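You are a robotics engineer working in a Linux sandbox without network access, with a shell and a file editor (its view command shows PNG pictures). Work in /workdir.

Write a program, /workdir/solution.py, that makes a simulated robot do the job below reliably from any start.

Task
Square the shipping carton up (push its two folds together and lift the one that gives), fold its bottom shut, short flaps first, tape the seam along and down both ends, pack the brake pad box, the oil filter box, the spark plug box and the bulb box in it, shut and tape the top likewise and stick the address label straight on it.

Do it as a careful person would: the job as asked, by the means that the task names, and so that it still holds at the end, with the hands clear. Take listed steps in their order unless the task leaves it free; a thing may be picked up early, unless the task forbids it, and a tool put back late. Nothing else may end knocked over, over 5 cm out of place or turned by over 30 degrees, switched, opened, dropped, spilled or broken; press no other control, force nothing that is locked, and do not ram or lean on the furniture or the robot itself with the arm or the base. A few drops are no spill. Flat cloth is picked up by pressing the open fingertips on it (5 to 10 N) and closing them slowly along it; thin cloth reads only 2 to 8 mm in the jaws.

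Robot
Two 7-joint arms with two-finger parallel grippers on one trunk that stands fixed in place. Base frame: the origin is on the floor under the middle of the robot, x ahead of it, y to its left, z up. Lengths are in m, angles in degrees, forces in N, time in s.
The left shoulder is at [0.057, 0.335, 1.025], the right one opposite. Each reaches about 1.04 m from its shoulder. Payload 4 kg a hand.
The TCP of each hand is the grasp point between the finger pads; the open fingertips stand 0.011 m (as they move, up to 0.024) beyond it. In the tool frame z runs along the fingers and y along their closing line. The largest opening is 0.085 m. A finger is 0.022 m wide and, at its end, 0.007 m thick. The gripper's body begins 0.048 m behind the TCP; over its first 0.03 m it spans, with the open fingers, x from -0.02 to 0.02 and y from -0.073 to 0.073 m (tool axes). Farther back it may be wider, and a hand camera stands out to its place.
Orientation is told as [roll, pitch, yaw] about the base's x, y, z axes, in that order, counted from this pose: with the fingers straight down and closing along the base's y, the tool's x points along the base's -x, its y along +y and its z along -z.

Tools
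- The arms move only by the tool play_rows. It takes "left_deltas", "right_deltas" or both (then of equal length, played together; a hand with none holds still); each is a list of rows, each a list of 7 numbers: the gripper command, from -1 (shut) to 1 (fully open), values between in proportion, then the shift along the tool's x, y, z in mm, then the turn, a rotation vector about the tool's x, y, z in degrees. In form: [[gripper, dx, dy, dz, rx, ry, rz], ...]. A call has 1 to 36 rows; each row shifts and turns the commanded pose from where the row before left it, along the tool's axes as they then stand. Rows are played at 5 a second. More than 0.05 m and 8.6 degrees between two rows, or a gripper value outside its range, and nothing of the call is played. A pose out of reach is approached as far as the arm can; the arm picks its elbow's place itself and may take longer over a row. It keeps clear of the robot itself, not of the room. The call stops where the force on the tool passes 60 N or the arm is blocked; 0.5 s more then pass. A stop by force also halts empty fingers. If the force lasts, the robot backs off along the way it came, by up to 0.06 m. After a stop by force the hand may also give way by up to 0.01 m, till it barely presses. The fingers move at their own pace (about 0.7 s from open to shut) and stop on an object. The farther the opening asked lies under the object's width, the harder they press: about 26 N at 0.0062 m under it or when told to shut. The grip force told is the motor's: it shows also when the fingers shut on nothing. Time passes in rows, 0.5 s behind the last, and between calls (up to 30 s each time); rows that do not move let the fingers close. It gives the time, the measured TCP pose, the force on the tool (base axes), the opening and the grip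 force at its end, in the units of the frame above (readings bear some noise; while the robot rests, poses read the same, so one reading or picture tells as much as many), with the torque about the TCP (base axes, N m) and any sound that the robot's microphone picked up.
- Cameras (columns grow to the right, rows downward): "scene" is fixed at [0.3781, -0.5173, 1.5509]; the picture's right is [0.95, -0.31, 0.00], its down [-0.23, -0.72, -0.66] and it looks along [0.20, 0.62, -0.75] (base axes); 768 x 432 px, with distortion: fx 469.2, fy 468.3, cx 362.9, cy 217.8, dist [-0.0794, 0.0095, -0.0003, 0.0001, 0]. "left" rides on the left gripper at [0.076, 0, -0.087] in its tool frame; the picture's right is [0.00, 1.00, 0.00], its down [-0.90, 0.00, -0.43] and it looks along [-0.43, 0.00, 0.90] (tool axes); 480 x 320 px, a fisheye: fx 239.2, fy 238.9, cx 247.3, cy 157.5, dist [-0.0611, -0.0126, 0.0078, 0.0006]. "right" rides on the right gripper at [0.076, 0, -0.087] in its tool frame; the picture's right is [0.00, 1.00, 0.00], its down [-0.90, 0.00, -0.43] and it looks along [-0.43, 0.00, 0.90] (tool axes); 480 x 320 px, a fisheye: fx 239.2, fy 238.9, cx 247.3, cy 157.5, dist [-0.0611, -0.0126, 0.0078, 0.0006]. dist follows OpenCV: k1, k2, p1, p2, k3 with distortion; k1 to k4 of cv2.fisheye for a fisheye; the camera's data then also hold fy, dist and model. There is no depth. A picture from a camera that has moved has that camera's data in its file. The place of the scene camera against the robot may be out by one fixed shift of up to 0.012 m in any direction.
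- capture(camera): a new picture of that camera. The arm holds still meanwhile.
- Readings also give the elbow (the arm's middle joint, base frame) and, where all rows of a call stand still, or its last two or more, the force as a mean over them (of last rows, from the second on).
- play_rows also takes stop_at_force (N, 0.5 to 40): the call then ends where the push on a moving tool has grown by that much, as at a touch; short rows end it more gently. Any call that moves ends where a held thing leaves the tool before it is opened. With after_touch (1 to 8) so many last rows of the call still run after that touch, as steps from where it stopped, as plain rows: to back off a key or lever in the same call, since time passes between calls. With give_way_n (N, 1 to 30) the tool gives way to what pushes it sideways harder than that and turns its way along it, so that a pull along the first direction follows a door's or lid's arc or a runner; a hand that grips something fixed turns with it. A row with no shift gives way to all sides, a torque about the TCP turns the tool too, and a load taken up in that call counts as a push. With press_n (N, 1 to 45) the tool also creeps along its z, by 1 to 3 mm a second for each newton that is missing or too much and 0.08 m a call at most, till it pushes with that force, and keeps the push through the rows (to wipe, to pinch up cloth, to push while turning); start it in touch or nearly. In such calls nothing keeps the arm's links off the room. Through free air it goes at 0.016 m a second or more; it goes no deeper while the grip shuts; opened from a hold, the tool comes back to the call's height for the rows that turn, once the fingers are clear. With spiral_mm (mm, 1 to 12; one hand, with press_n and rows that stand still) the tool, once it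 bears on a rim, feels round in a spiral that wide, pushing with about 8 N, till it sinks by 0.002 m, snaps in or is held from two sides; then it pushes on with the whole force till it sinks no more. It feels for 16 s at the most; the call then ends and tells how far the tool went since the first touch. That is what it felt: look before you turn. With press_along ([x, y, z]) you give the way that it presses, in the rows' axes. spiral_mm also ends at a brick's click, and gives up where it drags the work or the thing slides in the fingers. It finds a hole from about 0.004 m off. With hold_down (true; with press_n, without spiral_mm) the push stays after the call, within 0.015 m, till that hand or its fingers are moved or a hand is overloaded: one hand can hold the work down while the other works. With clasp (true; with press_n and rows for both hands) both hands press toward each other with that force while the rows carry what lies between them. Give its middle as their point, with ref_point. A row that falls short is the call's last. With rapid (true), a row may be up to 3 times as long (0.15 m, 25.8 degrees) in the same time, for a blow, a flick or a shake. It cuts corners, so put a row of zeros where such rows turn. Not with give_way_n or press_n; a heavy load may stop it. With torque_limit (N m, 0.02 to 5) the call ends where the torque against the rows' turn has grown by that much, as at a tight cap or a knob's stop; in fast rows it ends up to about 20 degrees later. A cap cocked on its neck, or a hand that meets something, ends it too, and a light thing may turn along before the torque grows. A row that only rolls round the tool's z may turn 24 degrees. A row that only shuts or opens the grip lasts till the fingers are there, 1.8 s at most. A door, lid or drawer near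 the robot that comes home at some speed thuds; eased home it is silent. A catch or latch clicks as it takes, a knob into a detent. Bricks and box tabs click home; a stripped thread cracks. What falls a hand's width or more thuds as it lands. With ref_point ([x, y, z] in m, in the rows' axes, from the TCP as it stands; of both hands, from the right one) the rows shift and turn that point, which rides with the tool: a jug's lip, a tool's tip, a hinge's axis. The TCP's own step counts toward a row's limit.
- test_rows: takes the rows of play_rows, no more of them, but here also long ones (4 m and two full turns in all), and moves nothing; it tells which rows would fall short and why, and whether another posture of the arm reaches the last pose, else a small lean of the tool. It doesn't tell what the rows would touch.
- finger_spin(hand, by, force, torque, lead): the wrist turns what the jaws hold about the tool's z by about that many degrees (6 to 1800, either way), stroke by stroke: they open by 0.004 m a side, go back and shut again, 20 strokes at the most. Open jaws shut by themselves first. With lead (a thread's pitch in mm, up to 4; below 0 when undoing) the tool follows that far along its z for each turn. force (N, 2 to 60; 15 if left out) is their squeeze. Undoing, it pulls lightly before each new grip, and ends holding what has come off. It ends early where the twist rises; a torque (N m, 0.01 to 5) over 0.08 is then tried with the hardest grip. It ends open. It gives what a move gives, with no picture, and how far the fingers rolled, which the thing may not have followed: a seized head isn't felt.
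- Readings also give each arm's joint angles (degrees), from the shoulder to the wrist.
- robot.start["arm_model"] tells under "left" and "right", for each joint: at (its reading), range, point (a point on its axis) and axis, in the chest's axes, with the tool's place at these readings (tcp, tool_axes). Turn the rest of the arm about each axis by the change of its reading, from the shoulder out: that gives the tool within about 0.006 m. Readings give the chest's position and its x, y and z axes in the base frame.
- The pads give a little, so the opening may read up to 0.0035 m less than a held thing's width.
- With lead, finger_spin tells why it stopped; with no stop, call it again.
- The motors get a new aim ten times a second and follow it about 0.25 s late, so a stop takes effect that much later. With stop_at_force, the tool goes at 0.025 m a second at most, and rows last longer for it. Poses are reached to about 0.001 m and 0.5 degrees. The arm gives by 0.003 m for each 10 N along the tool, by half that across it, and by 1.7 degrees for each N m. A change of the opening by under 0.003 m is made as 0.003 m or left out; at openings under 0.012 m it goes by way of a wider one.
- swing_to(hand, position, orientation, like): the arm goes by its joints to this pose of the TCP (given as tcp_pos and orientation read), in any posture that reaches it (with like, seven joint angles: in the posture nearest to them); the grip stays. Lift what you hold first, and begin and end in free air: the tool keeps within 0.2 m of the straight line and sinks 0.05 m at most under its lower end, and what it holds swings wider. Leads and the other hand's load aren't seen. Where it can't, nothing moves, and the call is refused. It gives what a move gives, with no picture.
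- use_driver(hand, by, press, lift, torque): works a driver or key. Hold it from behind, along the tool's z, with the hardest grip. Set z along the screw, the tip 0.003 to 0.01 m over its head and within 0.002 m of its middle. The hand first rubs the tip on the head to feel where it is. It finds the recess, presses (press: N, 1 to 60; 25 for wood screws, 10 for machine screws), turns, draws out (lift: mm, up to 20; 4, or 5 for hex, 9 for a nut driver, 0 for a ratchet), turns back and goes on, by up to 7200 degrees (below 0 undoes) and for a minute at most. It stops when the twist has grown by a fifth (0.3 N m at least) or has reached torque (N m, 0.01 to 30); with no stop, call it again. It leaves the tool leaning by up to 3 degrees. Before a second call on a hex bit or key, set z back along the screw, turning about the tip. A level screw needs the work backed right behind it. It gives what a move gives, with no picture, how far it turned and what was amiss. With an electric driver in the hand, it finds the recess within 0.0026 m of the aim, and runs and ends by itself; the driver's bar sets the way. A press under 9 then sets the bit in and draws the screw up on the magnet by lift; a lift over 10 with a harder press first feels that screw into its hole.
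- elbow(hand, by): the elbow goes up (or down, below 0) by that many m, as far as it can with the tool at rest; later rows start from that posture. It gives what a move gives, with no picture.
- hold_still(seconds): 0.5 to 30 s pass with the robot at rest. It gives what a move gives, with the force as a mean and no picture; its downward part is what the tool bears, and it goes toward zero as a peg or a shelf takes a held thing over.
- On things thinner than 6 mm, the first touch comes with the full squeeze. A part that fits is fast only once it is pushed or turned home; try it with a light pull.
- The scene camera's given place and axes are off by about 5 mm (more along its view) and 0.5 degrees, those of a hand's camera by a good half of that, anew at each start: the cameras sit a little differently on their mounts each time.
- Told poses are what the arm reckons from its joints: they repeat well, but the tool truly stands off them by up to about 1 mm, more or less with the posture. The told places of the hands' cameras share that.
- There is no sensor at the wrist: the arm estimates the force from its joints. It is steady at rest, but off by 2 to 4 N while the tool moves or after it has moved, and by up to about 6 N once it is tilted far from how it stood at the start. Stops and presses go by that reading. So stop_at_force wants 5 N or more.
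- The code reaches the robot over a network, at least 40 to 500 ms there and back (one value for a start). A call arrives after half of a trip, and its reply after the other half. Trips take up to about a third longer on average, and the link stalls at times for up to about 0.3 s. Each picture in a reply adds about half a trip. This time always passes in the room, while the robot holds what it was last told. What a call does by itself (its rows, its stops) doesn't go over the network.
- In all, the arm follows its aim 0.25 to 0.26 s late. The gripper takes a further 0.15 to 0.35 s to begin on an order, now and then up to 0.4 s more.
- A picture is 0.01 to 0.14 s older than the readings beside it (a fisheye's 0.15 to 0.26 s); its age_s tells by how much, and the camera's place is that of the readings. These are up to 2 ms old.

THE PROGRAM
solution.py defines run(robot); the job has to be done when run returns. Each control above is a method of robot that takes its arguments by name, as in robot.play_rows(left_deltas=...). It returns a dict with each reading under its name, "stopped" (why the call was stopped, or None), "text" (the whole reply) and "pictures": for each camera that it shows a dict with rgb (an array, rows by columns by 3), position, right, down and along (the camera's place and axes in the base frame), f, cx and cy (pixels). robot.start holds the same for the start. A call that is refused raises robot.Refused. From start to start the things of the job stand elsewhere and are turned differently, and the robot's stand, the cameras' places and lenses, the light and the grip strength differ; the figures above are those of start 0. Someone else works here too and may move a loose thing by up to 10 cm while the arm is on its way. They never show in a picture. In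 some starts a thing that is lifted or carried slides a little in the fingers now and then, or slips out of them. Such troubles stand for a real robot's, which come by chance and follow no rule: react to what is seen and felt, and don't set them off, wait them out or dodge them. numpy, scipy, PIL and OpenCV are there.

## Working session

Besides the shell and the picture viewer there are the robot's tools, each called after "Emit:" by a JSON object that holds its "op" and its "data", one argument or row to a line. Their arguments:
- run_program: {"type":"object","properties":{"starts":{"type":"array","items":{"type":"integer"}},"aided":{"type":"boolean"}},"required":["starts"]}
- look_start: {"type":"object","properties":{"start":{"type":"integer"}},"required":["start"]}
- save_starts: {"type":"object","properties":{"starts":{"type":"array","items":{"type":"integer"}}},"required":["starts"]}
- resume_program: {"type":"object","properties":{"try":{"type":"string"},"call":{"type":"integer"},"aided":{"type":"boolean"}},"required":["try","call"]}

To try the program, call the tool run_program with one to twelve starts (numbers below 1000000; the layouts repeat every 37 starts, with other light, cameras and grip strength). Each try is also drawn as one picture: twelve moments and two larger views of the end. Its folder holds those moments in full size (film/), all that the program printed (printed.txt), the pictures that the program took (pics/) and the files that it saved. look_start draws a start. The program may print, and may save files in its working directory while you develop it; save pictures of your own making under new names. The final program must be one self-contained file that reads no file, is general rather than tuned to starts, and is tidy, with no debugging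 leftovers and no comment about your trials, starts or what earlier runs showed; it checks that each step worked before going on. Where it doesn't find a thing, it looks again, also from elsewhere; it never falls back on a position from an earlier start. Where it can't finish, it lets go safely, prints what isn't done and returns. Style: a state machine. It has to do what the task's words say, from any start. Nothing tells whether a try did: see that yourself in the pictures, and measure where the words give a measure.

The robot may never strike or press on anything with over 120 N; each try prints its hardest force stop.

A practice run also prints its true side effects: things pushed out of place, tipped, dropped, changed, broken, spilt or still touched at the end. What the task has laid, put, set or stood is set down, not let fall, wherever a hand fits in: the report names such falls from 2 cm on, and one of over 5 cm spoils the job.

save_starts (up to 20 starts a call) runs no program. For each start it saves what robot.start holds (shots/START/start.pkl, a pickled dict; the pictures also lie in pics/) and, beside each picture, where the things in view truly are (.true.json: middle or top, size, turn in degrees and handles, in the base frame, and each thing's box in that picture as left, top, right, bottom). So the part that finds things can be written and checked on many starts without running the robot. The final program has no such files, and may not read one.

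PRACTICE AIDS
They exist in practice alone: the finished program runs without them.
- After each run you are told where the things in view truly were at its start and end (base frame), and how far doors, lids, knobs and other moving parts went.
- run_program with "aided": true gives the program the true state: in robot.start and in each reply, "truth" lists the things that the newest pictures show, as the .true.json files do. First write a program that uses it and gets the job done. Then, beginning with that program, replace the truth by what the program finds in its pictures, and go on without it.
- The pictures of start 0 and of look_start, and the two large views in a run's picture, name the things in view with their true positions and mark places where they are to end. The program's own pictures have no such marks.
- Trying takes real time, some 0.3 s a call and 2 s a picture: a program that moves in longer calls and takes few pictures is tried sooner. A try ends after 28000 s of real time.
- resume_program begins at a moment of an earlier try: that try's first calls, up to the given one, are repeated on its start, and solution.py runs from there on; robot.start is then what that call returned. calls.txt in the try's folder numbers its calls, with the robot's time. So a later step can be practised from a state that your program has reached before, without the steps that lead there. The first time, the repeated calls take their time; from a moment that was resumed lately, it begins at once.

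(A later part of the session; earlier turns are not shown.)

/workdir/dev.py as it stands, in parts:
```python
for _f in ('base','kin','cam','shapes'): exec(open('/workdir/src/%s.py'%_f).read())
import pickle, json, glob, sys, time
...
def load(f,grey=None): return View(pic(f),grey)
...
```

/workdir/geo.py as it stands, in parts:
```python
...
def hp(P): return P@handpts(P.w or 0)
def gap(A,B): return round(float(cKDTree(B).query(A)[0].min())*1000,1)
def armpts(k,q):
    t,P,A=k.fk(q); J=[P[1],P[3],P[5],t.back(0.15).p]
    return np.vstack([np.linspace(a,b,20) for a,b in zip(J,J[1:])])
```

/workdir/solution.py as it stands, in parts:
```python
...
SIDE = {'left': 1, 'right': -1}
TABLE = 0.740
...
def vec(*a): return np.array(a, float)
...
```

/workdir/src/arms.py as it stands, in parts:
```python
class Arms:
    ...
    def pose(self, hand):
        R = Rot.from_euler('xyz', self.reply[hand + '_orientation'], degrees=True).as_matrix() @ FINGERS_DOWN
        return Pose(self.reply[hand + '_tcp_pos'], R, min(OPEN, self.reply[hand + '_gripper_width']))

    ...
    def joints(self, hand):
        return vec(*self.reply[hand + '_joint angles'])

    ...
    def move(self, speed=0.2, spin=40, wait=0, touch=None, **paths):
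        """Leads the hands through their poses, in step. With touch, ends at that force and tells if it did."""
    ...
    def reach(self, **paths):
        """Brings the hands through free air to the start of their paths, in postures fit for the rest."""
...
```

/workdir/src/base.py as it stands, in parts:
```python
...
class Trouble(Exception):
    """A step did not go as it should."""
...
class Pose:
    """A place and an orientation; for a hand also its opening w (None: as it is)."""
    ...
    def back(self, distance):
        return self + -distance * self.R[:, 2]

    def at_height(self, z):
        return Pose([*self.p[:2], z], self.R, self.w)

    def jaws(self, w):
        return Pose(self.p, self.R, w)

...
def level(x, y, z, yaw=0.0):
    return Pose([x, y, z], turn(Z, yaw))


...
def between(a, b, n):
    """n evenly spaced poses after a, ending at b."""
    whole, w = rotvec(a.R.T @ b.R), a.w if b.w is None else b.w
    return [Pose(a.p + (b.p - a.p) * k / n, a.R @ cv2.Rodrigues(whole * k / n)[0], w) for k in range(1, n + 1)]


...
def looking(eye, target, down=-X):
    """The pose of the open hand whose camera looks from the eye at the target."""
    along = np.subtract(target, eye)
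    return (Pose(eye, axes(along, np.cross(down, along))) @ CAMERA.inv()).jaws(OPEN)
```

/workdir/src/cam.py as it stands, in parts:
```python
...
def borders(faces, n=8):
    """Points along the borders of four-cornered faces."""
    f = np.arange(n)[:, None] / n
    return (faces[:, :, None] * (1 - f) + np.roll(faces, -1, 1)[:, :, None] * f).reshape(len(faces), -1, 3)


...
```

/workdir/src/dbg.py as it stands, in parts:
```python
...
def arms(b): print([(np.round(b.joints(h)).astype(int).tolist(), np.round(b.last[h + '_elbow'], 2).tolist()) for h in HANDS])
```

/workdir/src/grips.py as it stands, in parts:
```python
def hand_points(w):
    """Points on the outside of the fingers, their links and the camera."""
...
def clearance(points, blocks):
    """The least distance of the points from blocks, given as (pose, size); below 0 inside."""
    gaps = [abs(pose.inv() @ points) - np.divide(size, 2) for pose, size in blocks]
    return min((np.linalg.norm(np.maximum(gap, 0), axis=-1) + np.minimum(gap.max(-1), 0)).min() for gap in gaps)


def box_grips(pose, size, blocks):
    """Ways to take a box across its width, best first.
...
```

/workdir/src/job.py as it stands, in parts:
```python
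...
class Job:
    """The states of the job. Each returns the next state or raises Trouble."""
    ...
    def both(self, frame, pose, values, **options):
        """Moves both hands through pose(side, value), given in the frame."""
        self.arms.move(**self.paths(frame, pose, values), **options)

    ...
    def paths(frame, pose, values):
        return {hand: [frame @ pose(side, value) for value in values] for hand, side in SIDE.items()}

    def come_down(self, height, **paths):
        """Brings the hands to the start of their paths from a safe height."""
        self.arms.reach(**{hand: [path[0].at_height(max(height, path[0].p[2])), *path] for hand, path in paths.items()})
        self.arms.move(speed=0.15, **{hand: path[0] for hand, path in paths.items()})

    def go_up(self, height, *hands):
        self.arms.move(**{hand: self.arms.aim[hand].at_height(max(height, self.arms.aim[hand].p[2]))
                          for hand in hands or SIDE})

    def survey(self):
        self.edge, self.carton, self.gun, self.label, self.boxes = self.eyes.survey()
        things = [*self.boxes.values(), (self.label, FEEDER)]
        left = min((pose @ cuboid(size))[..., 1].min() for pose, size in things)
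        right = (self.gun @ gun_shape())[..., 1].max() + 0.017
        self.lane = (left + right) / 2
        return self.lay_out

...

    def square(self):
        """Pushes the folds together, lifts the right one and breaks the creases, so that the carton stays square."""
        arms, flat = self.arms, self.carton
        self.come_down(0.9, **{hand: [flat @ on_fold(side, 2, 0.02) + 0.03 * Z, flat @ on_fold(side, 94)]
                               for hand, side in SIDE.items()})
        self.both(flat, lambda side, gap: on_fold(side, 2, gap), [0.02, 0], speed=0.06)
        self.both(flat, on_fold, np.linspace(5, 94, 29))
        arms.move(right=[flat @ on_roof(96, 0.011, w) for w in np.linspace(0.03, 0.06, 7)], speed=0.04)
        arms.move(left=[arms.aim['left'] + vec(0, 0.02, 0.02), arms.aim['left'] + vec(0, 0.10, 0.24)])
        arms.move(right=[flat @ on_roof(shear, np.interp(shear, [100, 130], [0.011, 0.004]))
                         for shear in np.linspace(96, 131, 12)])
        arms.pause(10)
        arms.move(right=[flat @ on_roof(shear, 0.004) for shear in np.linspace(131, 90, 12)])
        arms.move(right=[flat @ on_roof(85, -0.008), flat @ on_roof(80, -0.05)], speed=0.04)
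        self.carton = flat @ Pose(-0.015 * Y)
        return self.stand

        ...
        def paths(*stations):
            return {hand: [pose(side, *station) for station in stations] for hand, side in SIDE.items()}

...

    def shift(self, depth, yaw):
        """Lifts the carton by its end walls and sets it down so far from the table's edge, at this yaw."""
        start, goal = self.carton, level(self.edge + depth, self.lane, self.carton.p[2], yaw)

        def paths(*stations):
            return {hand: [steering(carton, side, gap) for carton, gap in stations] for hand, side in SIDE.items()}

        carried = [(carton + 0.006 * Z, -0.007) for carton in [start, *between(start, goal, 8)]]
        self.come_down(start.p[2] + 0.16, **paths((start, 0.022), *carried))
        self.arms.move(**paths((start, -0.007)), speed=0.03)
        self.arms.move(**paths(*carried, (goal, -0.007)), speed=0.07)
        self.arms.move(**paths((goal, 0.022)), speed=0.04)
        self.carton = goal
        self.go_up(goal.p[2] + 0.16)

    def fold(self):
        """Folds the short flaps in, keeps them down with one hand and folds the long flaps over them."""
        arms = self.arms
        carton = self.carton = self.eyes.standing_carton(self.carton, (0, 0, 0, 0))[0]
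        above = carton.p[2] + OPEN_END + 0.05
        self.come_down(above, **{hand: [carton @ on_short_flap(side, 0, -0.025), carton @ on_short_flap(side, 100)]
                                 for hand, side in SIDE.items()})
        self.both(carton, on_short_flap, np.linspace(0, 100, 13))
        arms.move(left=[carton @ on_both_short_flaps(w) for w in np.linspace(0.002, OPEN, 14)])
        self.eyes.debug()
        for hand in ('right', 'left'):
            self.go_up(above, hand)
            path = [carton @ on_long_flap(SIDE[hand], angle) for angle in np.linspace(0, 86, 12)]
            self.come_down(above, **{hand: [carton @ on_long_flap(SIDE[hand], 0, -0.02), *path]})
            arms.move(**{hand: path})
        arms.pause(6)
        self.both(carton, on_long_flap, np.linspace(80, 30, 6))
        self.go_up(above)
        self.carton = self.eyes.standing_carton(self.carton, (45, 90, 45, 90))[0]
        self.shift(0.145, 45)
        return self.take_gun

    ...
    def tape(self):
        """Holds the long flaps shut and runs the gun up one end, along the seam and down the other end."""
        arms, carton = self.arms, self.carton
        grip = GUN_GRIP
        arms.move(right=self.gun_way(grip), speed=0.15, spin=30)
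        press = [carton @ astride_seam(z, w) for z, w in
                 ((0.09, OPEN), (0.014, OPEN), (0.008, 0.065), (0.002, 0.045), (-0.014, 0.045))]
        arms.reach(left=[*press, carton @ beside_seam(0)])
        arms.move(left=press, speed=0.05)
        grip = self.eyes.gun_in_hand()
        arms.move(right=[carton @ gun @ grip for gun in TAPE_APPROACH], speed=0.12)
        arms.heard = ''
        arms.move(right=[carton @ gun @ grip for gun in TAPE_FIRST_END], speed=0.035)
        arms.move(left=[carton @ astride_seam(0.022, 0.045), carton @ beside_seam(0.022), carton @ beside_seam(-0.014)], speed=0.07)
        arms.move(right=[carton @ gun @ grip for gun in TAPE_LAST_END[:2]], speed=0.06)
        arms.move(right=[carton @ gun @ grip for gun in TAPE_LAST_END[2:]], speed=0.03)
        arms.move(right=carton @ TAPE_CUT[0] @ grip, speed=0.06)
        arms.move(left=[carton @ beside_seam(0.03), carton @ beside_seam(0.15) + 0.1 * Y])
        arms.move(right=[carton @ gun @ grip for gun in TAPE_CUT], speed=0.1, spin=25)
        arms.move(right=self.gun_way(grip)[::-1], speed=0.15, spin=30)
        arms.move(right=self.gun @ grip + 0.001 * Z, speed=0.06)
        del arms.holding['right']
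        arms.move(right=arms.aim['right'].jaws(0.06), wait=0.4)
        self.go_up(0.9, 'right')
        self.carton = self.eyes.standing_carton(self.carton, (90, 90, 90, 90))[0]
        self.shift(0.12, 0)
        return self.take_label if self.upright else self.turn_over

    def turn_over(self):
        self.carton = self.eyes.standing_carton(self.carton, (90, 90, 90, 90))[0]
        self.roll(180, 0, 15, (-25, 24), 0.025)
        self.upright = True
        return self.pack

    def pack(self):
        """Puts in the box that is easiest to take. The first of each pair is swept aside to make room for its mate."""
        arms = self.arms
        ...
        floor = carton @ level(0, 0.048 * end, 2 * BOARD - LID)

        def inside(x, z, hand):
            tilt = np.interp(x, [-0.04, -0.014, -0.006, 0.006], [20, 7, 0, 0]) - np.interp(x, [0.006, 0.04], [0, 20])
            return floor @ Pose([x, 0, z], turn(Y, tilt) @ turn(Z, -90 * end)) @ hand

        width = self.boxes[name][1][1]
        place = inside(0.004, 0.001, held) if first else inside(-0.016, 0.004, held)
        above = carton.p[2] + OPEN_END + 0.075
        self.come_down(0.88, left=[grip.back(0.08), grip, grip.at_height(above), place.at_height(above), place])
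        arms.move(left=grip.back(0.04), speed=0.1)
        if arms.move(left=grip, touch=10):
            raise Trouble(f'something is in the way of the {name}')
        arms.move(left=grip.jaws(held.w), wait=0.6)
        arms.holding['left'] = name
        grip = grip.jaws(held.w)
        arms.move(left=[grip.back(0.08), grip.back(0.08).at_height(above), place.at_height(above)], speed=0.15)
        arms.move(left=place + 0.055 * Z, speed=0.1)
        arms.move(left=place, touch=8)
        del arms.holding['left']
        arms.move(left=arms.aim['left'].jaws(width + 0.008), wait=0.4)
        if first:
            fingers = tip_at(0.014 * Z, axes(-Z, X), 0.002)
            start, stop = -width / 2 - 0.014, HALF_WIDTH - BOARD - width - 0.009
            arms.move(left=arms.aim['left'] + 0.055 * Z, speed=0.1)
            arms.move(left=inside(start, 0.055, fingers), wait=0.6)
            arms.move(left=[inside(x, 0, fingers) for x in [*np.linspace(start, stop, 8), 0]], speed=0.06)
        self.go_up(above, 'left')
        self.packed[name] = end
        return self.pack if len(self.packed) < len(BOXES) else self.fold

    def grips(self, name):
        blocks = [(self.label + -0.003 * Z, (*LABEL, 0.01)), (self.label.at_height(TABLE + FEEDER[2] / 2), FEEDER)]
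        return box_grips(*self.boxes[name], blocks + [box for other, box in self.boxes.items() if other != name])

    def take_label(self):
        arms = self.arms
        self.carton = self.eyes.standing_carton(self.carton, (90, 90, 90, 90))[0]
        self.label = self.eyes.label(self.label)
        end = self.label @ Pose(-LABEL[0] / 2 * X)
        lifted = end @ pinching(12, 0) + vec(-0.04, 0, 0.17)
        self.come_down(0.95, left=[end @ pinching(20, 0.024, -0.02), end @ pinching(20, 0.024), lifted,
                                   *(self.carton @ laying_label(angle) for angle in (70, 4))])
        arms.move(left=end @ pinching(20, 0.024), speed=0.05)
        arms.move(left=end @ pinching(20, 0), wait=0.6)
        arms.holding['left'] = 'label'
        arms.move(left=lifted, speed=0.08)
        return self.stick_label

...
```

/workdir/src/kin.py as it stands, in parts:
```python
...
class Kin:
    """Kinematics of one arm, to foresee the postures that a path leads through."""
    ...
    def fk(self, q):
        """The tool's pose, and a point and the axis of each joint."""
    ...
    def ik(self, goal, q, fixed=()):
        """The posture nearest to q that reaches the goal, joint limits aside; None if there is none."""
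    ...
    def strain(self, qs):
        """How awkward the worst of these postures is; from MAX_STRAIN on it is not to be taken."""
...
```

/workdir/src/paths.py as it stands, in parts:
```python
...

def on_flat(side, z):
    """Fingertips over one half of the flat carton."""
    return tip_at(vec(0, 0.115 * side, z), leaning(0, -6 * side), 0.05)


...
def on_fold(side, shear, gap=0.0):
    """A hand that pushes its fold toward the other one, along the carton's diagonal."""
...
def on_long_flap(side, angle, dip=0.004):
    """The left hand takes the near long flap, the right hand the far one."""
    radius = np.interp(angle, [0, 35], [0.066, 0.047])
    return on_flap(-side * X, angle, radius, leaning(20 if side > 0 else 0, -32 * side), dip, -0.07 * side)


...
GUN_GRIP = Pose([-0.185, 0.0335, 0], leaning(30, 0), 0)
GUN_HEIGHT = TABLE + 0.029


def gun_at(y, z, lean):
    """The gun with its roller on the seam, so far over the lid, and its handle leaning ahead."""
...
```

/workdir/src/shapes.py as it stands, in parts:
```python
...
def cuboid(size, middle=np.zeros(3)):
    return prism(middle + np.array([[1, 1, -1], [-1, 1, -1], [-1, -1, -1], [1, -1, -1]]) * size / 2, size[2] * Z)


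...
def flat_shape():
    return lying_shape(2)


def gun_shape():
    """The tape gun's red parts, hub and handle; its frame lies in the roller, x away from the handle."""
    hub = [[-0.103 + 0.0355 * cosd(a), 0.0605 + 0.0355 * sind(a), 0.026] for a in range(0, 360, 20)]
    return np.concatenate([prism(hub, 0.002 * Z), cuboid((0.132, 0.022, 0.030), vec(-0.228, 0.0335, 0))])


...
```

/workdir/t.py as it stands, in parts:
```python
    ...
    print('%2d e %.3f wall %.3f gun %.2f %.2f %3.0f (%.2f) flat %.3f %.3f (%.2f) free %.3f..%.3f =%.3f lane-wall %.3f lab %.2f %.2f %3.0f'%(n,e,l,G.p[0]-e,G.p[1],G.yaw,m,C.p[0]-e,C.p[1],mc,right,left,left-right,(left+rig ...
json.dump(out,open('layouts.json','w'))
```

```bash
cd /workdir; python3 - <<'E'
import json
L=json.load(open('layouts.json'))
for n,y in (('6',-0.44),('25',-0.49),('26',-0.45)): L[n]['gun']=[L[n]['edge']+0.35,y,0.769,0]
json.dump(L,open('layouts.json','w'))
s=open('src/job.py').read()
a=s.index("    def survey"); b=s.index("    def square")
s=s[:a]+'''    def blocks(self, but=None):
        """The things on the left of the table, as (pose, size)."""
        return [(self.label + -0.003 * Z, (*LABEL, 0.01)), (self.label.at_height(TABLE + FEEDER[2] / 2), FEEDER),
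                *(box for name, box in self.boxes.items() if name != but)]

    def survey(self):
        self.edge, self.carton, self.gun, self.label, self.boxes = self.eyes.survey()
        left = min((pose @ cuboid(size))[..., 1].min() for pose, size in self.blocks())
        right = (self.gun @ gun_shape())[..., 1].max() + 0.017
        self.lane = (left + right) / 2
        return self.lay_out

    def lay_out(self):
        """Slides the flat carton to where both folds have room for a hand."""
        flat = self.carton = self.eyes.flat_carton(self.carton)
        blocks = self.blocks() + [(self.gun @ part, size) for part, size in GUN_PARTS]
        hands = [on_fold(side, 2, 0.02) for side in SIDE.values()]
        points = np.concatenate([borders(flat_shape()).reshape(-1, 3), *(hand @ hand_points(hand.w) for hand in hands)])
        ideal = level(self.edge + 0.125, self.lane + 0.015, TABLE)

        def merit(place):
            room = min(clearance(place @ points, blocks), 0.015)
            return room - np.linalg.norm(place.p - ideal.p) / 12 - abs(place.yaw) / 2000

        goal = max((ideal + vec(x, y, 0) for x in (0, -0.02) for y in np.linspace(-0.04, 0.04, 17)), key=merit)
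        if merit(flat) > merit(goal) - 0.005:
            return self.square
        self.come_down(0.9, **self.paths(flat, on_flat, [0.04]))
        self.both(flat, on_flat, [0], speed=0.05)
        self.arms.move(speed=0.06, spin=15, **{hand: [place @ on_flat(side, 0) for place in between(flat, goal, 3)]
                                               for hand, side in SIDE.items()})
        self.carton = goal
        self.go_up(0.85)
        return self.lay_out

'''+s[b:]
a=s.index("    def grips"); b=s.index("    def take_label")
s=s[:a]+'''    def grips(self, name):
        return box_grips(*self.boxes[name], self.blocks(but=name))

'''+s[b:]
open('src/job.py','w').write(s)
s=open('src/paths.py').read()
s=s.replace('''GUN_HEIGHT = TABLE + 0.029
''','''GUN_HEIGHT = TABLE + 0.029
GUN_PARTS = [(Pose([-0.147, 0.0335, 0]), (0.294, 0.022, 0.03)),
             *((level(-0.103, 0.0605, 0, yaw), (0.104, 0.04, 0.058)) for yaw in (0, 45, 90, 135))]
''')
s=s.replace('''def on_flat(''','''def viewing(side, middle):
    """A hand that looks down from its own side at the carton, whose middle is given."""
    half_height = middle[2] - TABLE
    return looking(middle + vec(-0.02, 0.2 * side, half_height + 0.25), middle - 0.03 * X)


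def on_flat(''')
open('src/paths.py','w').write(s)
E
cat > dry.py <<'E'
import os; os.environ['OMP_NUM_THREADS']='1'
from dev import *
for _f in ('arms','grips','paths','job'): exec(open('/workdir/src/%s.py'%_f).read())
exec(open('/workdir/geo.py').read())
import inspect
LAY=json.load(open('layouts.json'))
class Fake:
    class Refused(Exception): pass
    def __init__(s,n):
        s.start=pickle.load(open('shots/%d/start.pkl'%n,'rb')); s.k={h:Kin(s.start,h) for h in SIDE}
        s.q={h:vec(*s.start[h+'_joint angles']) for h in SIDE}; s.t=0; s.log=[]
        s.P={h:Pose(s.start[h+'_tcp_pos'],Rot.from_euler('xyz',s.start[h+'_orientation'],degrees=True).as_matrix()@FINGERS_DOWN,OPEN) for h in SIDE}
    def rep(s):
        r={'stopped':None,'text':'','clock':s.t}
        for h in SIDE:
            r[h+'_tcp_pos']=s.P[h].p; r[h+'_orientation']=Rot.from_matrix(s.P[h].R@FINGERS_DOWN.T).as_euler('xyz',degrees=True); r[h+'_gripper_width']=s.P[h].w; r[h+'_joint angles']=s.q[h]; r[h+'_force']=[0,0,0]
        return r
    def tag(s):
        f=inspect.currentframe(); t=[]
        while f:
            if isinstance(f.f_locals.get('self'),(Job,Eyes)) and f.f_code.co_name not in('both','come_down','go_up'): t.append('%s:%d'%(f.f_code.co_name,f.f_lineno) if isinstance(f.f_locals.get('self'),Job) else 'look')
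            f=f.f_back
        return ('T' if s.job.upright else 'B')+'/'.join(dict.fromkeys(t[::-1]))
    def play_rows(s,left_deltas=None,right_deltas=None,**kw):
        tag=s.tag()
        for i in range(len(left_deltas or right_deltas)):
            for h,d in zip(SIDE,(left_deltas,right_deltas)):
                if d:
                    r=d[i]; assert np.linalg.norm(r[1:4])<=50 and np.linalg.norm(r[4:])<=8.6
                    s.P[h]=s.P[h]@Pose(vec(*r[1:4])/1000,cv2.Rodrigues(np.radians(r[4:]))[0],(r[0]+1)*OPEN/2)
                    q=s.k[h].ik(s.P[h],s.q[h])
                    if q is None: raise Trouble('fake: out of reach')
                    s.q[h]=q
            s.t+=0.2; s.log.append((tag,dict(s.q),dict(s.P),False))
        s.t+=0.8; return s.rep()
    def swing_to(s,hand,position,orientation,like):
        q0=s.q[hand]; tag=s.tag(); n=int(abs(like-q0).max()/8)+2; w=s.P[hand].w
        s.swings.append('%s.%s%d'%(tag.split(':')[0],hand[0],abs(like-q0).max()))
        for q in np.linspace(q0,like,n):
            s.q[hand]=q; s.P[hand]=s.k[hand].fk(q)[0].jaws(w); s.t+=0.2; s.log.append((tag,dict(s.q),dict(s.P),hand))
        return s.rep()
    def hold_still(s,seconds): s.t+=seconds; return s.rep()
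exec(open('dryeyes.py').read())
def dry(n,verbose=False):
    global N; N=str(n); r=Fake(n); r.swings=[]; job=r.job=Job(r); st=job.survey; err=''
    try:
        while st: st=st()
    except Trouble as e:
        import traceback; err='FAIL %s %s %s'%(job.upright,[(f.name,f.lineno) for f in traceback.extract_tb(e.__traceback__)][1:4],e)
    W={}
    for tag,q,P,sw in r.log:
        A={h:armpts(r.k[h],q[h]) for h in SIDE}; A2={h:np.vstack([A[h],np.linspace(P[h].back(0.15).p,P[h].back(0.05).p,5)]) for h in SIDE}
        d=cKDTree(A2['left']).query(A2['right'])[0].min()
        w=W.setdefault(tag,dict(sl=0,sr=0,aa=9,wall=9,hh=999,sw=9)); w['q']=q
        w['sl']=max(w['sl'],r.k['left'].strain([q['left']])); w['sr']=max(w['sr'],r.k['right'].strain([q['right']])); w['aa']=min(w['aa'],d)
        w['wall']=min(w['wall'],LAY[N]['wall']-max(A['left'][:,1].max()+0.05,(P['left']@hand_points(P['left'].w))[:,1].max()))
        if d<0.2: w['hh']=min(w['hh'],gap(hp(P['left'])[::3],hp(P['right'])[::3]))
        if sw: w['sw']=min(w['sw'],(P[sw]@hand_points(P[sw].w))[:,2].min())
    print('== %d t=%.0f %s swings %s'%(n,r.t,err,' '.join(r.swings)))
    for i,(tag,w) in enumerate(W.items()):
        if verbose or (i and (w['sl']>6 or w['sr']>6 or w['aa']<0.125 or w['wall']<0.015 or w['hh']<12)):
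            print('   %-28s str %.1f %.1f aa %.3f hh %3.0f wall %.3f sw %.2f'%(tag,w['sl'],w['sr'],w['aa'],w['hh'],w['wall'],w['sw']),*([np.round(w['q'][h]).astype(int).tolist() for h in SIDE] if verbose else []))
    return r
if __name__=='__main__':
    for a in sys.argv[1:]: dry(int(a.strip('v')),'v' in a); sys.stdout.flush()
E
cat > dryeyes.py <<'E'
class Eyes:
    def __init__(self,robot,arms): self.arms=arms
    def debug(self): pass
    def survey(self):
        L=LAY[N]; C=level(*L['flat'])
        self.arms.reach(**{h:looking(vec(L['edge']+0.22,C.p[1]+0.24*s,1.16),vec(L['edge']+0.16,C.p[1]+0.17*s,TABLE)) for h,s in SIDE.items()})
        return L['edge'],C,level(*L['gun']),level(*L['label']),{k:(level(*v),BOXES[k][1]) for k,v in L['boxes'].items()}
    def view(self,p): self.arms.reach(**{h:viewing(s,p) for h,s in SIDE.items()})
    def flat_carton(self,c): self.view(c.p); return c
    def lying_carton(self,c): self.view(c.p+HALF_WIDTH*Z); return c,90
    def standing_carton(self,c,a): self.view(c.p); return c,a
    def gun(self,g): p=g@vec(-0.17,0.04,0); self.arms.reach(right=looking(p+0.24*Z,p-0.02*X)); return g
    def gun_in_hand(self): return GUN_GRIP
    def boxes(self,b): return b
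    def box(self,name,p,s): self.arms.reach(left=looking(p.p+vec(0.03,0,0.24),p.p)); return p,s
    def label(self,l): self.arms.reach(left=looking(l.p+0.24*Z,l.p)); return l
E
time python3 dry.py 5v | cut -c1-200
```

```text
== 5 t=343 FAIL True [('pack', 216), ('come_down', 23), ('reach', 103)] the work is out of the left arm's reach swings Bsurvey.r134 Blay_out.l99 Bsquare.l99 Bstand.l117 Bfold.r108 Btake_gun.r55 Btape.
   Bsurvey:36/look              str 0.3 0.1 aa 0.440 hh 999 wall 0.038 sw 1.03 [13, 23, -4, 79, -3, 59, -16] [6, 21, 10, 83, -15, 60, 7]
   Blay_out:44/look             str 0.2 0.2 aa 0.320 hh 999 wall 0.111 sw 0.86 [13, 31, 0, 115, 86, -28, -116] [-20, 32, -18, 116, -73, 30, 63]
   Bsquare:68                   str 0.2 0.2 aa 0.320 hh 999 wall 0.111 sw 0.86 [20, 51, 9, 75, -15, 53, -96] [-2, 50, 3, 80, -27, 55, 21]
   Bsquare:70                   str 0.0 0.0 aa 0.382 hh 999 wall 0.111 sw 9.00 [22, 55, 8, 75, -15, 51, -98] [0, 52, 2, 81, -28, 51, 20]
   Bsquare:71                   str 0.2 0.0 aa 0.313 hh 999 wall 0.111 sw 9.00 [3, 58, -14, 79, -32, 42, -77] [7, 42, 4, 74, -25, 65, 7]
   Bsquare:72                   str 0.0 0.0 aa 0.302 hh 999 wall 0.111 sw 9.00 [3, 58, -14, 79, -32, 42, -77] [6, 43, 4, 76, -26, 63, 9]
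   Bsquare:73                   str 2.1 0.0 aa 0.320 hh 999 wall 0.088 sw 9.00 [-5, 39, -11, 69, -27, 73, -85] [6, 43, 4, 76, -26, 63, 9]
   Bsquare:74                   str 2.1 0.0 aa 0.326 hh 999 wall 0.088 sw 9.00 [-5, 39, -11, 69, -27, 73, -85] [14, 46, 3, 75, -26, 58, 2]
   Bsquare:77                   str 2.1 0.0 aa 0.326 hh 999 wall 0.088 sw 9.00 [-5, 39, -11, 69, -27, 73, -85] [5, 42, 4, 75, -25, 64, 10]
   Bsquare:78                   str 2.1 0.0 aa 0.411 hh 999 wall 0.088 sw 9.00 [-5, 39, -11, 69, -27, 73, -85] [2, 39, 5, 71, -24, 72, 9]
   Bstand:104/look              str 1.5 0.0 aa 0.333 hh 999 wall 0.093 sw 9.00 [-7, 19, -32, 99, -15, 31, -17] [-7, 14, -1, 102, -43, 48, 24]
   Bstand:105/roll:96           str 1.5 0.1 aa 0.333 hh 999 wall 0.082 sw 0.96 [5, 72, 18, 68, -82, 92, 120] [-24, 76, -15, 57, -46, 88, 112]
   Bstand:105/roll:97           str 0.2 0.1 aa 0.354 hh 999 wall 0.087 sw 9.00 [7, 72, 17, 68, -83, 90, 119] [-22, 75, -15, 60, -47, 85, 112]
   Bstand:105/roll:98           str 0.3 0.1 aa 0.354 hh 999 wall 0.085 sw 9.00 [3, 71, 11, 92, -90, 102, 53] [-25, 73, -8, 84, -64, 95, 47]
   Bstand:105/roll:99           str 0.3 0.1 aa 0.357 hh 999 wall 0.059 sw 9.00 [1, 72, 12, 91, -88, 104, 54] [-27, 74, -6, 82, -62, 97, 46]
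   Bstand:105/roll:101          str 0.2 0.1 aa 0.409 hh 999 wall 0.059 sw 9.00 [2, 50, 14, 98, -88, 105, 38] [-28, 53, -9, 88, -66, 102, 32]
   Bfold:126/look               str 0.2 0.1 aa 0.339 hh 999 wall 0.061 sw 9.00 [46, 2, 25, 98, -21, 48, -18] [-9, 0, -4, 101, -33, 60, 11]
   Bfold:128                    str 0.2 0.0 aa 0.344 hh 999 wall 0.112 sw 9.00 [35, 22, 25, 100, -41, 50, 9] [-8, 20, -5, 102, -30, 53, 19]
   Bfold:130                    str 0.7 0.1 aa 0.186 hh  94 wall 0.112 sw 9.00 [52, 33, 29, 91, -32, 45, -11] [-23, 36, -19, 107, -55, 51, 45]
   Bfold:131                    str 1.1 0.1 aa 0.147 hh  24 wall 0.113 sw 9.00 [58, 38, 30, 85, -30, 47, -19] [-23, 36, -19, 107, -55, 51, 45]
   Bfold:134                    str 1.1 0.1 aa 0.076 hh   1 wall 0.113 sw 9.00 [60, 32, 35, 72, -24, 66, -26] [10, 40, -12, 78, -28, 55, -3]
   Bfold:136                    str 1.1 0.1 aa 0.110 hh   2 wall 0.113 sw 9.00 [67, 22, 25, 103, -40, 27, -19] [10, 40, -12, 78, -28, 55, -3]
   Bfold:137                    str 1.1 0.0 aa 0.083 hh   0 wall 0.113 sw 9.00 [51, 33, 17, 94, -50, 28, -5] [10, 40, -12, 78, -28, 55, -3]
   Bfold:139                    str 0.6 0.0 aa 0.097 hh   0 wall 0.113 sw 9.00 [59, 28, 22, 97, -45, 29, -13] [10, 40, -10, 69, -27, 63, -7]
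   Bfold:140                    str 0.4 0.0 aa 0.157 hh   9 wall 0.113 sw 9.00 [63, 24, 28, 91, -38, 38, -22] [11, 38, -10, 63, -26, 71, -11]
   Bfold:141/look               str 0.3 0.0 aa 0.110 hh  11 wall 0.113 sw 9.00 [58, 2, 38, 98, -22, 48, -17] [-10, 0, -4, 101, -33, 60, 11]
   Bfold:142/shift:116          str 0.3 0.2 aa 0.339 hh 999 wall 0.111 sw 1.00 [21, 40, 25, 107, -79, 62, 149] [-35, 44, -30, 102, -36, 46, 133]
   Bfold:142/shift:117          str 0.3 0.2 aa 0.328 hh 999 wall 0.111 sw 9.00 [24, 40, 25, 106, -80, 60, 147] [-32, 44, -31, 103, -38, 43, 132]
   Bfold:142/shift:118          str 0.3 0.3 aa 0.309 hh 999 wall 0.111 sw 9.00 [32, 37, 26, 114, -86, 56, 91] [-25, 55, -37, 78, -21, 49, 160]
   Bfold:142/shift:119          str 0.3 0.3 aa 0.323 hh 999 wall 0.111 sw 9.00 [30, 35, 26, 119, -86, 57, 95] [-25, 58, -36, 72, -20, 53, 160]
   Bfold:142/shift:121          str 0.3 0.3 aa 0.366 hh 999 wall 0.111 sw 9.00 [35, 19, 31, 109, -66, 61, 67] [-24, 48, -36, 63, -20, 68, 150]
   Btake_gun:147/look           str 0.4 0.3 aa 0.336 hh 999 wall 0.112 sw 9.00 [56, 7, 41, 94, -29, 51, -10] [-19, 5, -15, 95, -31, 59, 9]
   Btake_gun:148/look           str 0.4 0.0 aa 0.359 hh 999 wall 0.113 sw 9.00 [56, 7, 41, 94, -29, 51, -10] [-13, 25, -4, 108, -3, 26, 12]
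   Btake_gun:150                str 0.4 0.4 aa 0.494 hh 999 wall 0.113 sw 0.87 [56, 7, 41, 94, -29, 51, -10] [-14, 36, -3, 117, 65, -5, -54]
   Btake_gun:152                str 0.4 0.1 aa 0.479 hh 999 wall 0.113 sw 9.00 [56, 7, 41, 94, -29, 51, -10] [-2, 43, 14, 118, 54, -18, -46]
   Btake_gun:153                str 0.4 0.1 aa 0.479 hh 999 wall 0.113 sw 9.00 [56, 7, 41, 94, -29, 51, -10] [-2, 43, 14, 118, 54, -18, -46]
   Btake_gun:155                str 0.4 0.1 aa 0.485 hh 999 wall 0.113 sw 9.00 [56, 7, 41, 94, -29, 51, -10] [-13, 36, -2, 117, 67, -5, -56]
   Btape:167                    str 0.4 1.7 aa 0.417 hh 999 wall 0.113 sw 9.00 [56, 7, 41, 94, -29, 51, -10] [-40, 42, -55, 74, -22, 41, -122]
   Btape:170                    str 0.3 0.6 aa 0.348 hh 999 wall 0.113 sw 9.00 [56, 24, 31, 90, -25, 47, 29] [-40, 42, -55, 74, -22, 41, -122]
   Btape:171                    str 0.4 0.6 aa 0.348 hh 999 wall 0.113 sw 9.00 [51, 29, 24, 100, -33, 32, 38] [-40, 42, -55, 74, -22, 41, -122]
   Btape:173                    str 0.4 0.7 aa 0.329 hh 999 wall 0.113 sw 9.00 [51, 29, 24, 100, -33, 32, 38] [-43, 50, -58, 88, -23, 25, -112]
   Btape:175                    str 0.4 0.9 aa 0.228 hh 999 wall 0.113 sw 9.00 [51, 29, 24, 100, -33, 32, 38] [-43, 29, -67, 107, -26, 8, -115]
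   Btape:176                    str 0.7 0.9 aa 0.205 hh 999 wall 0.112 sw 9.00 [35, 45, 35, 75, -56, 75, -30] [-43, 29, -67, 107, -26, 8, -115]
   Btape:177                    str 0.7 0.9 aa 0.177 hh  51 wall 0.112 sw 9.00 [35, 45, 35, 75, -56, 75, -30] [45, 30, -45, 124, -69, -79, -82]
   Btape:178                    str 0.7 1.1 aa 0.211 hh 999 wall 0.112 sw 9.00 [35, 45, 35, 75, -56, 75, -30] [49, 41, -41, 127, -63, -87, -93]
   Btape:179                    str 0.7 1.0 aa 0.228 hh 999 wall 0.112 sw 9.00 [35, 45, 35, 75, -56, 75, -30] [43, 35, -46, 127, -64, -79, -95]
   Btape:180                    str 0.7 0.8 aa 0.225 hh 999 wall 0.111 sw 9.00 [26, 36, 39, 61, -50, 97, -35] [43, 35, -46, 127, -64, -79, -95]
   Btape:181                    str 0.3 1.6 aa 0.209 hh 999 wall 0.111 sw 9.00 [26, 36, 39, 61, -50, 97, -35] [-11, 1, -62, 114, -125, -9, -53]
   Btape:182                    str 0.3 4.0 aa 0.204 hh 999 wall 0.111 sw 9.00 [26, 36, 39, 61, -50, 97, -35] [-57, 72, -92, 113, -81, -69, 118]
   Btape:183                    str 0.3 1.8 aa 0.559 hh 999 wall 0.111 sw 9.00 [26, 36, 39, 61, -50, 97, -35] [-55, 82, -83, 116, -65, -66, 112]
   Btape:185                    str 0.3 1.5 aa 0.571 hh 999 wall 0.111 sw 9.00 [26, 36, 39, 61, -50, 97, -35] [-55, 82, -83, 116, -65, -66, 112]
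   Btape:186                    str 0.3 2.0 aa 0.554 hh 999 wall 0.111 sw 9.00 [26, 36, 39, 61, -50, 97, -35] [-57, 69, -95, 111, -86, -70, 121]
   Btape:187/look               str 0.3 2.0 aa 0.339 hh 999 wall 0.111 sw 0.88 [54, 7, 39, 94, -29, 51, -10] [-5, 4, 0, 96, -32, 60, 10]
   Btape:188/shift:116          str 0.3 0.3 aa 0.325 hh 999 wall 0.111 sw 0.98 [29, 34, 24, 119, -86, 55, 95] [-26, 59, -39, 72, -16, 52, 158]
   Btape:188/shift:117          str 0.3 0.3 aa 0.309 hh 999 wall 0.111 sw 9.00 [30, 36, 24, 114, -86, 55, 91] [-26, 57, -40, 78, -17, 48, 158]
   Btape:188/shift:118          str 0.3 0.3 aa 0.309 hh 999 wall 0.111 sw 9.00 [22, 41, 22, 104, -79, 59, 146] [-33, 45, -34, 101, -34, 42, 128]
   Btape:188/shift:119          str 0.2 0.2 aa 0.342 hh 999 wall 0.111 sw 9.00 [19, 41, 23, 104, -77, 61, 148] [-36, 46, -33, 100, -32, 46, 130]
   Btape:188/shift:121          str 0.2 0.2 aa 0.386 hh 999 wall 0.111 sw 9.00 [23, 27, 28, 96, -64, 70, 126] [-36, 32, -33, 91, -32, 63, 117]
   Bturn_over:192/look          str 0.3 0.2 aa 0.339 hh 999 wall 0.111 sw 9.00 [59, 4, 41, 97, -24, 49, -15] [-28, 2, -23, 99, -32, 59, 10]
   Bturn_over:193/roll:96       str 0.3 0.1 aa 0.337 hh 999 wall 0.085 sw 0.99 [7, 59, 17, 89, -78, 87, -46] [-26, 62, -12, 81, -48, 80, -55]
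   Bturn_over:193/roll:97       str 0.2 0.1 aa 0.353 hh 999 wall 0.090 sw 9.00 [9, 59, 17, 90, -80, 85, -47] [-24, 61, -13, 83, -49, 77, -55]
   Bturn_over:193/roll:98       str 0.3 0.5 aa 0.353 hh 999 wall 0.085 sw 9.00 [8, 63, 14, 91, -80, 83, 138] [-43, 76, -49, 84, -15, 59, 104]
   Bturn_over:193/roll:99       str 0.2 0.5 aa 0.353 hh 999 wall 0.083 sw 9.00 [5, 66, 15, 90, -79, 84, 140] [-44, 79, -48, 81, -13, 62, 106]
   Bturn_over:193/roll:101      str 0.2 0.7 aa 0.405 hh 999 wall 0.083 sw 9.00 [7, 40, 18, 88, -73, 93, 115] [-47, 56, -57, 79, -22, 76, 90]
   Tpack:200/look               str 2.5 0.6 aa 0.148 hh  36 wall 0.085 sw 9.00 [42, 12, 26, 120, -65, 29, 27] [-45, 14, -44, 120, -45, 33, 32]
   Tpack:203/look               str 0.6 0.4 aa 0.351 hh 999 wall 0.088 sw 9.00 [42, 35, 41, 102, -34, 36, 15] [-45, 14, -44, 120, -45, 33, 32]
   Tpack:216                    str 0.5 0.4 aa 0.470 hh 999 wall 0.090 sw 9.00 [13, 44, 24, 81, -19, 59, 96] [-45, 14, -44, 120, -45, 33, 32]
   Tpack:217                    str 0.4 0.4 aa 0.470 hh 999 wall 0.091 sw 9.00 [12, 47, 23, 83, -21, 54, 97] [-45, 14, -44, 120, -45, 33, 32]
   Tpack:218                    str 0.4 0.4 aa 0.469 hh 999 wall 0.091 sw 9.00 [12, 51, 22, 84, -22, 49, 98] [-45, 14, -44, 120, -45, 33, 32]
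   Tpack:220                    str 0.4 0.4 aa 0.469 hh 999 wall 0.093 sw 9.00 [12, 51, 22, 84, -22, 49, 98] [-45, 14, -44, 120, -45, 33, 32]
   Tpack:223                    str 2.3 0.4 aa 0.140 hh  35 wall 0.093 sw 9.00 [42, 49, 21, 44, -19, 96, 62] [-45, 14, -44, 120, -45, 33, 32]
   Tpack:224                    str 2.7 0.4 aa 0.140 hh  23 wall 0.112 sw 9.00 [43, 55, 19, 61, -21, 75, 66] [-45, 14, -44, 120, -45, 33, 32]
   Tpack:225                    str 2.8 0.4 aa 0.140 hh  26 wall 0.112 sw 9.00 [43, 59, 19, 63, -22, 69, 67] [-45, 14, -44, 120, -45, 33, 32]
   Tpack:227                    str 2.8 0.4 aa 0.140 hh  26 wall 0.112 sw 9.00 [43, 59, 19, 63, -22, 69, 67] [-45, 14, -44, 120, -45, 33, 32]
   Tpack:231                    str 2.8 0.4 aa 0.140 hh  26 wall 0.112 sw 9.00 [47, 52, 23, 68, -20, 64, 66] [-45, 14, -44, 120, -45, 33, 32]
   Tpack:232                    str 4.4 0.4 aa 0.147 hh  34 wall 0.112 sw 9.00 [38, 62, 17, 48, -24, 91, 66] [-45, 14, -44, 120, -45, 33, 32]
   Tpack:233                    str 3.3 0.4 aa 0.133 hh  18 wall 0.112 sw 9.00 [47, 55, 22, 70, -21, 58, 67] [-45, 14, -44, 120, -45, 33, 32]
   Tpack:234                    str 2.8 0.4 aa 0.138 hh  22 wall 0.112 sw 9.00 [42, 49, 21, 44, -19, 96, 62] [-45, 14, -44, 120, -45, 33, 32]
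real	0m11.754s
user	0m11.658s
sys	0m0.069s
```

```bash
cd /workdir; python3 - <<'E'
s=open('src/paths.py').read()
s=s.replace("dip, -0.07 * side)","dip, 0.07 * side)")
open('src/paths.py','w').write(s)
s=open('src/job.py').read()
s=s.replace('''    def shift(self, depth, yaw):
        """Lifts the carton by its end walls and sets it down so far from the table's edge, at this yaw."""
        start, goal = self.carton, level(self.edge + depth, self.lane, self.carton.p[2], yaw)''','''    def shift(self, depth, y, yaw):
        """Lifts the carton by its end walls and sets it down so far from the table's edge."""
        start, goal = self.carton, level(self.edge + depth, y, self.carton.p[2], yaw)''')
s=s.replace("self.shift(0.145, 45)","self.shift(0.145, self.lane, 45)").replace("self.shift(0.12, 0)","self.shift(0.12, self.lane, 0)")
s=s.replace('''        self.upright = True
''','''        self.upright = True
        self.carton = self.eyes.standing_carton(self.carton, (0, 0, 0, 0))[0]
        left = min((pose @ cuboid(size))[..., 1].min() for pose, size in self.boxes.values())
        self.shift(0.1, left - HALF_LENGTH - 0.055, 0)
''')
s=s.replace('''        above = carton.p[2] + OPEN_END + 0.075
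        self.come_down(0.88, left=[grip.back(0.08), grip, grip.at_height(above), place.at_height(above), place])''','''        above = carton.p[2] + OPEN_END + 0.065
        over = Pose(carton @ (0.048 * max(end, 0) * Y), place.R).at_height(above)
        arms.reach(right=viewing(-1, carton.p) + -0.12 * Y)
        self.come_down(0.88, left=[grip.back(0.08), grip, grip.at_height(above), over, place])''')
s=s.replace("grip.back(0.08).at_height(above), place.at_height(above)]","grip.back(0.08).at_height(above), over]")
s=s.replace("        self.go_up(above, 'left')\n        self.packed","        arms.move(left=[arms.aim['left'] + 0.055 * Z, over], speed=0.15)\n        self.packed")
s=s.replace("self.go_up(0.9, 'right')","self.go_up(1.0, 'right')")
open('src/job.py','w').write(s)
E
(python3 dry.py 5 32 17 4 > v/d1 &  python3 dry.py 0 19 7 33 > v/d2; wait); cat v/d1 v/d2 | cut -c1-400
```

```text
== 5 t=600  swings Bsurvey.r134 Blay_out.l99 Bsquare.l99 Bstand.l117 Bfold.r108 Btake_gun.r55 Btape.r135 Btape.r137 Bturn_over.l52 Tpack.l40 Tpack.l75 Tpack.l130 Tfold.l204 Tfold.l106 Ttape.r130 Ttape.r115 Ttake_label.l106
   Ttape:182                    str 0.3 7.4 aa 0.204 hh 999 wall 0.111 sw 9.00
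== 32 t=94 FAIL False [('fold', 136), ('come_down', 23), ('reach', 103)] the work is out of the right arm's reach swings Bsurvey.r132 Blay_out.l62 Bstand.l90
== 17 t=228 FAIL False [('turn_over', 193), ('roll', 96), ('come_down', 23)] the work is out of the left arm's reach swings Bsurvey.r143 Blay_out.l72 Bstand.l85 Bfold.l59 Bfold.l131 Btape.r145
   Bstand:105/roll:98           str 9.4 0.1 aa 0.354 hh 999 wall 0.087 sw 9.00
   Bstand:105/roll:99           str 15.1 0.1 aa 0.357 hh 999 wall 0.062 sw 9.00
   Bstand:105/roll:101          str 16.6 0.1 aa 0.409 hh 999 wall 0.062 sw 9.00
   Bfold:126/look               str 16.6 0.1 aa 0.339 hh 999 wall 0.062 sw 0.97
   Btape:182                    str 0.2 6.6 aa 0.204 hh 999 wall 0.186 sw 9.00
== 4 t=198 FAIL False [('tape', 182), ('move', 41)] the right arm cannot follow its path swings Bsurvey.l171 Bsurvey.r135 Blay_out.l68 Blay_out.l105 Bsquare.l93 Bstand.l122 Btake_gun.r57
== 0 t=599  swings Bsurvey.l173 Bsurvey.r131 Blay_out.l83 Bsquare.l188 Bstand.l128 Bfold.r106 Btake_gun.r60 Bturn_over.r86 Tpack.l81 Tpack.l154 Ttake_gun.r46 Ttake_label.l104
== 19 t=202 FAIL False [('tape', 182), ('move', 41)] the right arm cannot follow its path swings Bsurvey.r130 Blay_out.l87 Blay_out.l84 Blay_out.l75 Bsquare.l80 Bstand.l133 Bfold.r109 Btake_gun.r55
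== 7 t=198 FAIL False [('tape', 182), ('move', 41)] the right arm cannot follow its path swings Bsurvey.l177 Bsurvey.r129 Blay_out.l68 Bsquare.l183 Bstand.l127 Btake_gun.r65
== 33 t=623  swings Bsurvey.r140 Blay_out.l77 Bstand.r111 Bstand.l101 Bfold.l59 Bfold.l20 Bfold.r121 Btape.r137 Btape.r153 Bturn_over.l55 Tturn_over.l180 Tpack.l148 Tfold.l178 Ttape.l156 Ttape.l67 Ttape.r116 Ttape.l52 Ttape.r117 Ttake_label.l101 Tstick_label.l174
   Bstand:105/roll:99           str 8.7 0.1 aa 0.357 hh 999 wall 0.041 sw 9.00
   Bstand:105/roll:101          str 9.9 0.1 aa 0.409 hh 999 wall 0.041 sw 9.00
   Bfold:126/look               str 9.9 0.1 aa 0.339 hh 999 wall 0.041 sw 0.97
   Btape:182                    str 0.2 6.6 aa 0.204 hh 999 wall 0.165 sw 9.00
   Ttape:182                    str 1.6 6.3 aa 0.204 hh 999 wall 0.156 sw 9.00
   Tstick_label:275             str 8.1 0.1 aa 0.188 hh  87 wall 0.087 sw 9.00
   Tstick_label:276             str 8.5 0.1 aa 0.242 hh 999 wall 0.057 sw 9.00
   Tstick_label:279             str 8.5 0.1 aa 0.191 hh  20 wall 0.057 sw 9.00
   Tstick_label:280             str 8.5 0.1 aa 0.303 hh 999 wall 0.057 sw 9.00
   Tstick_label:281/look        str 8.5 0.1 aa 0.279 hh 999 wall 0.057 sw 0.95
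```

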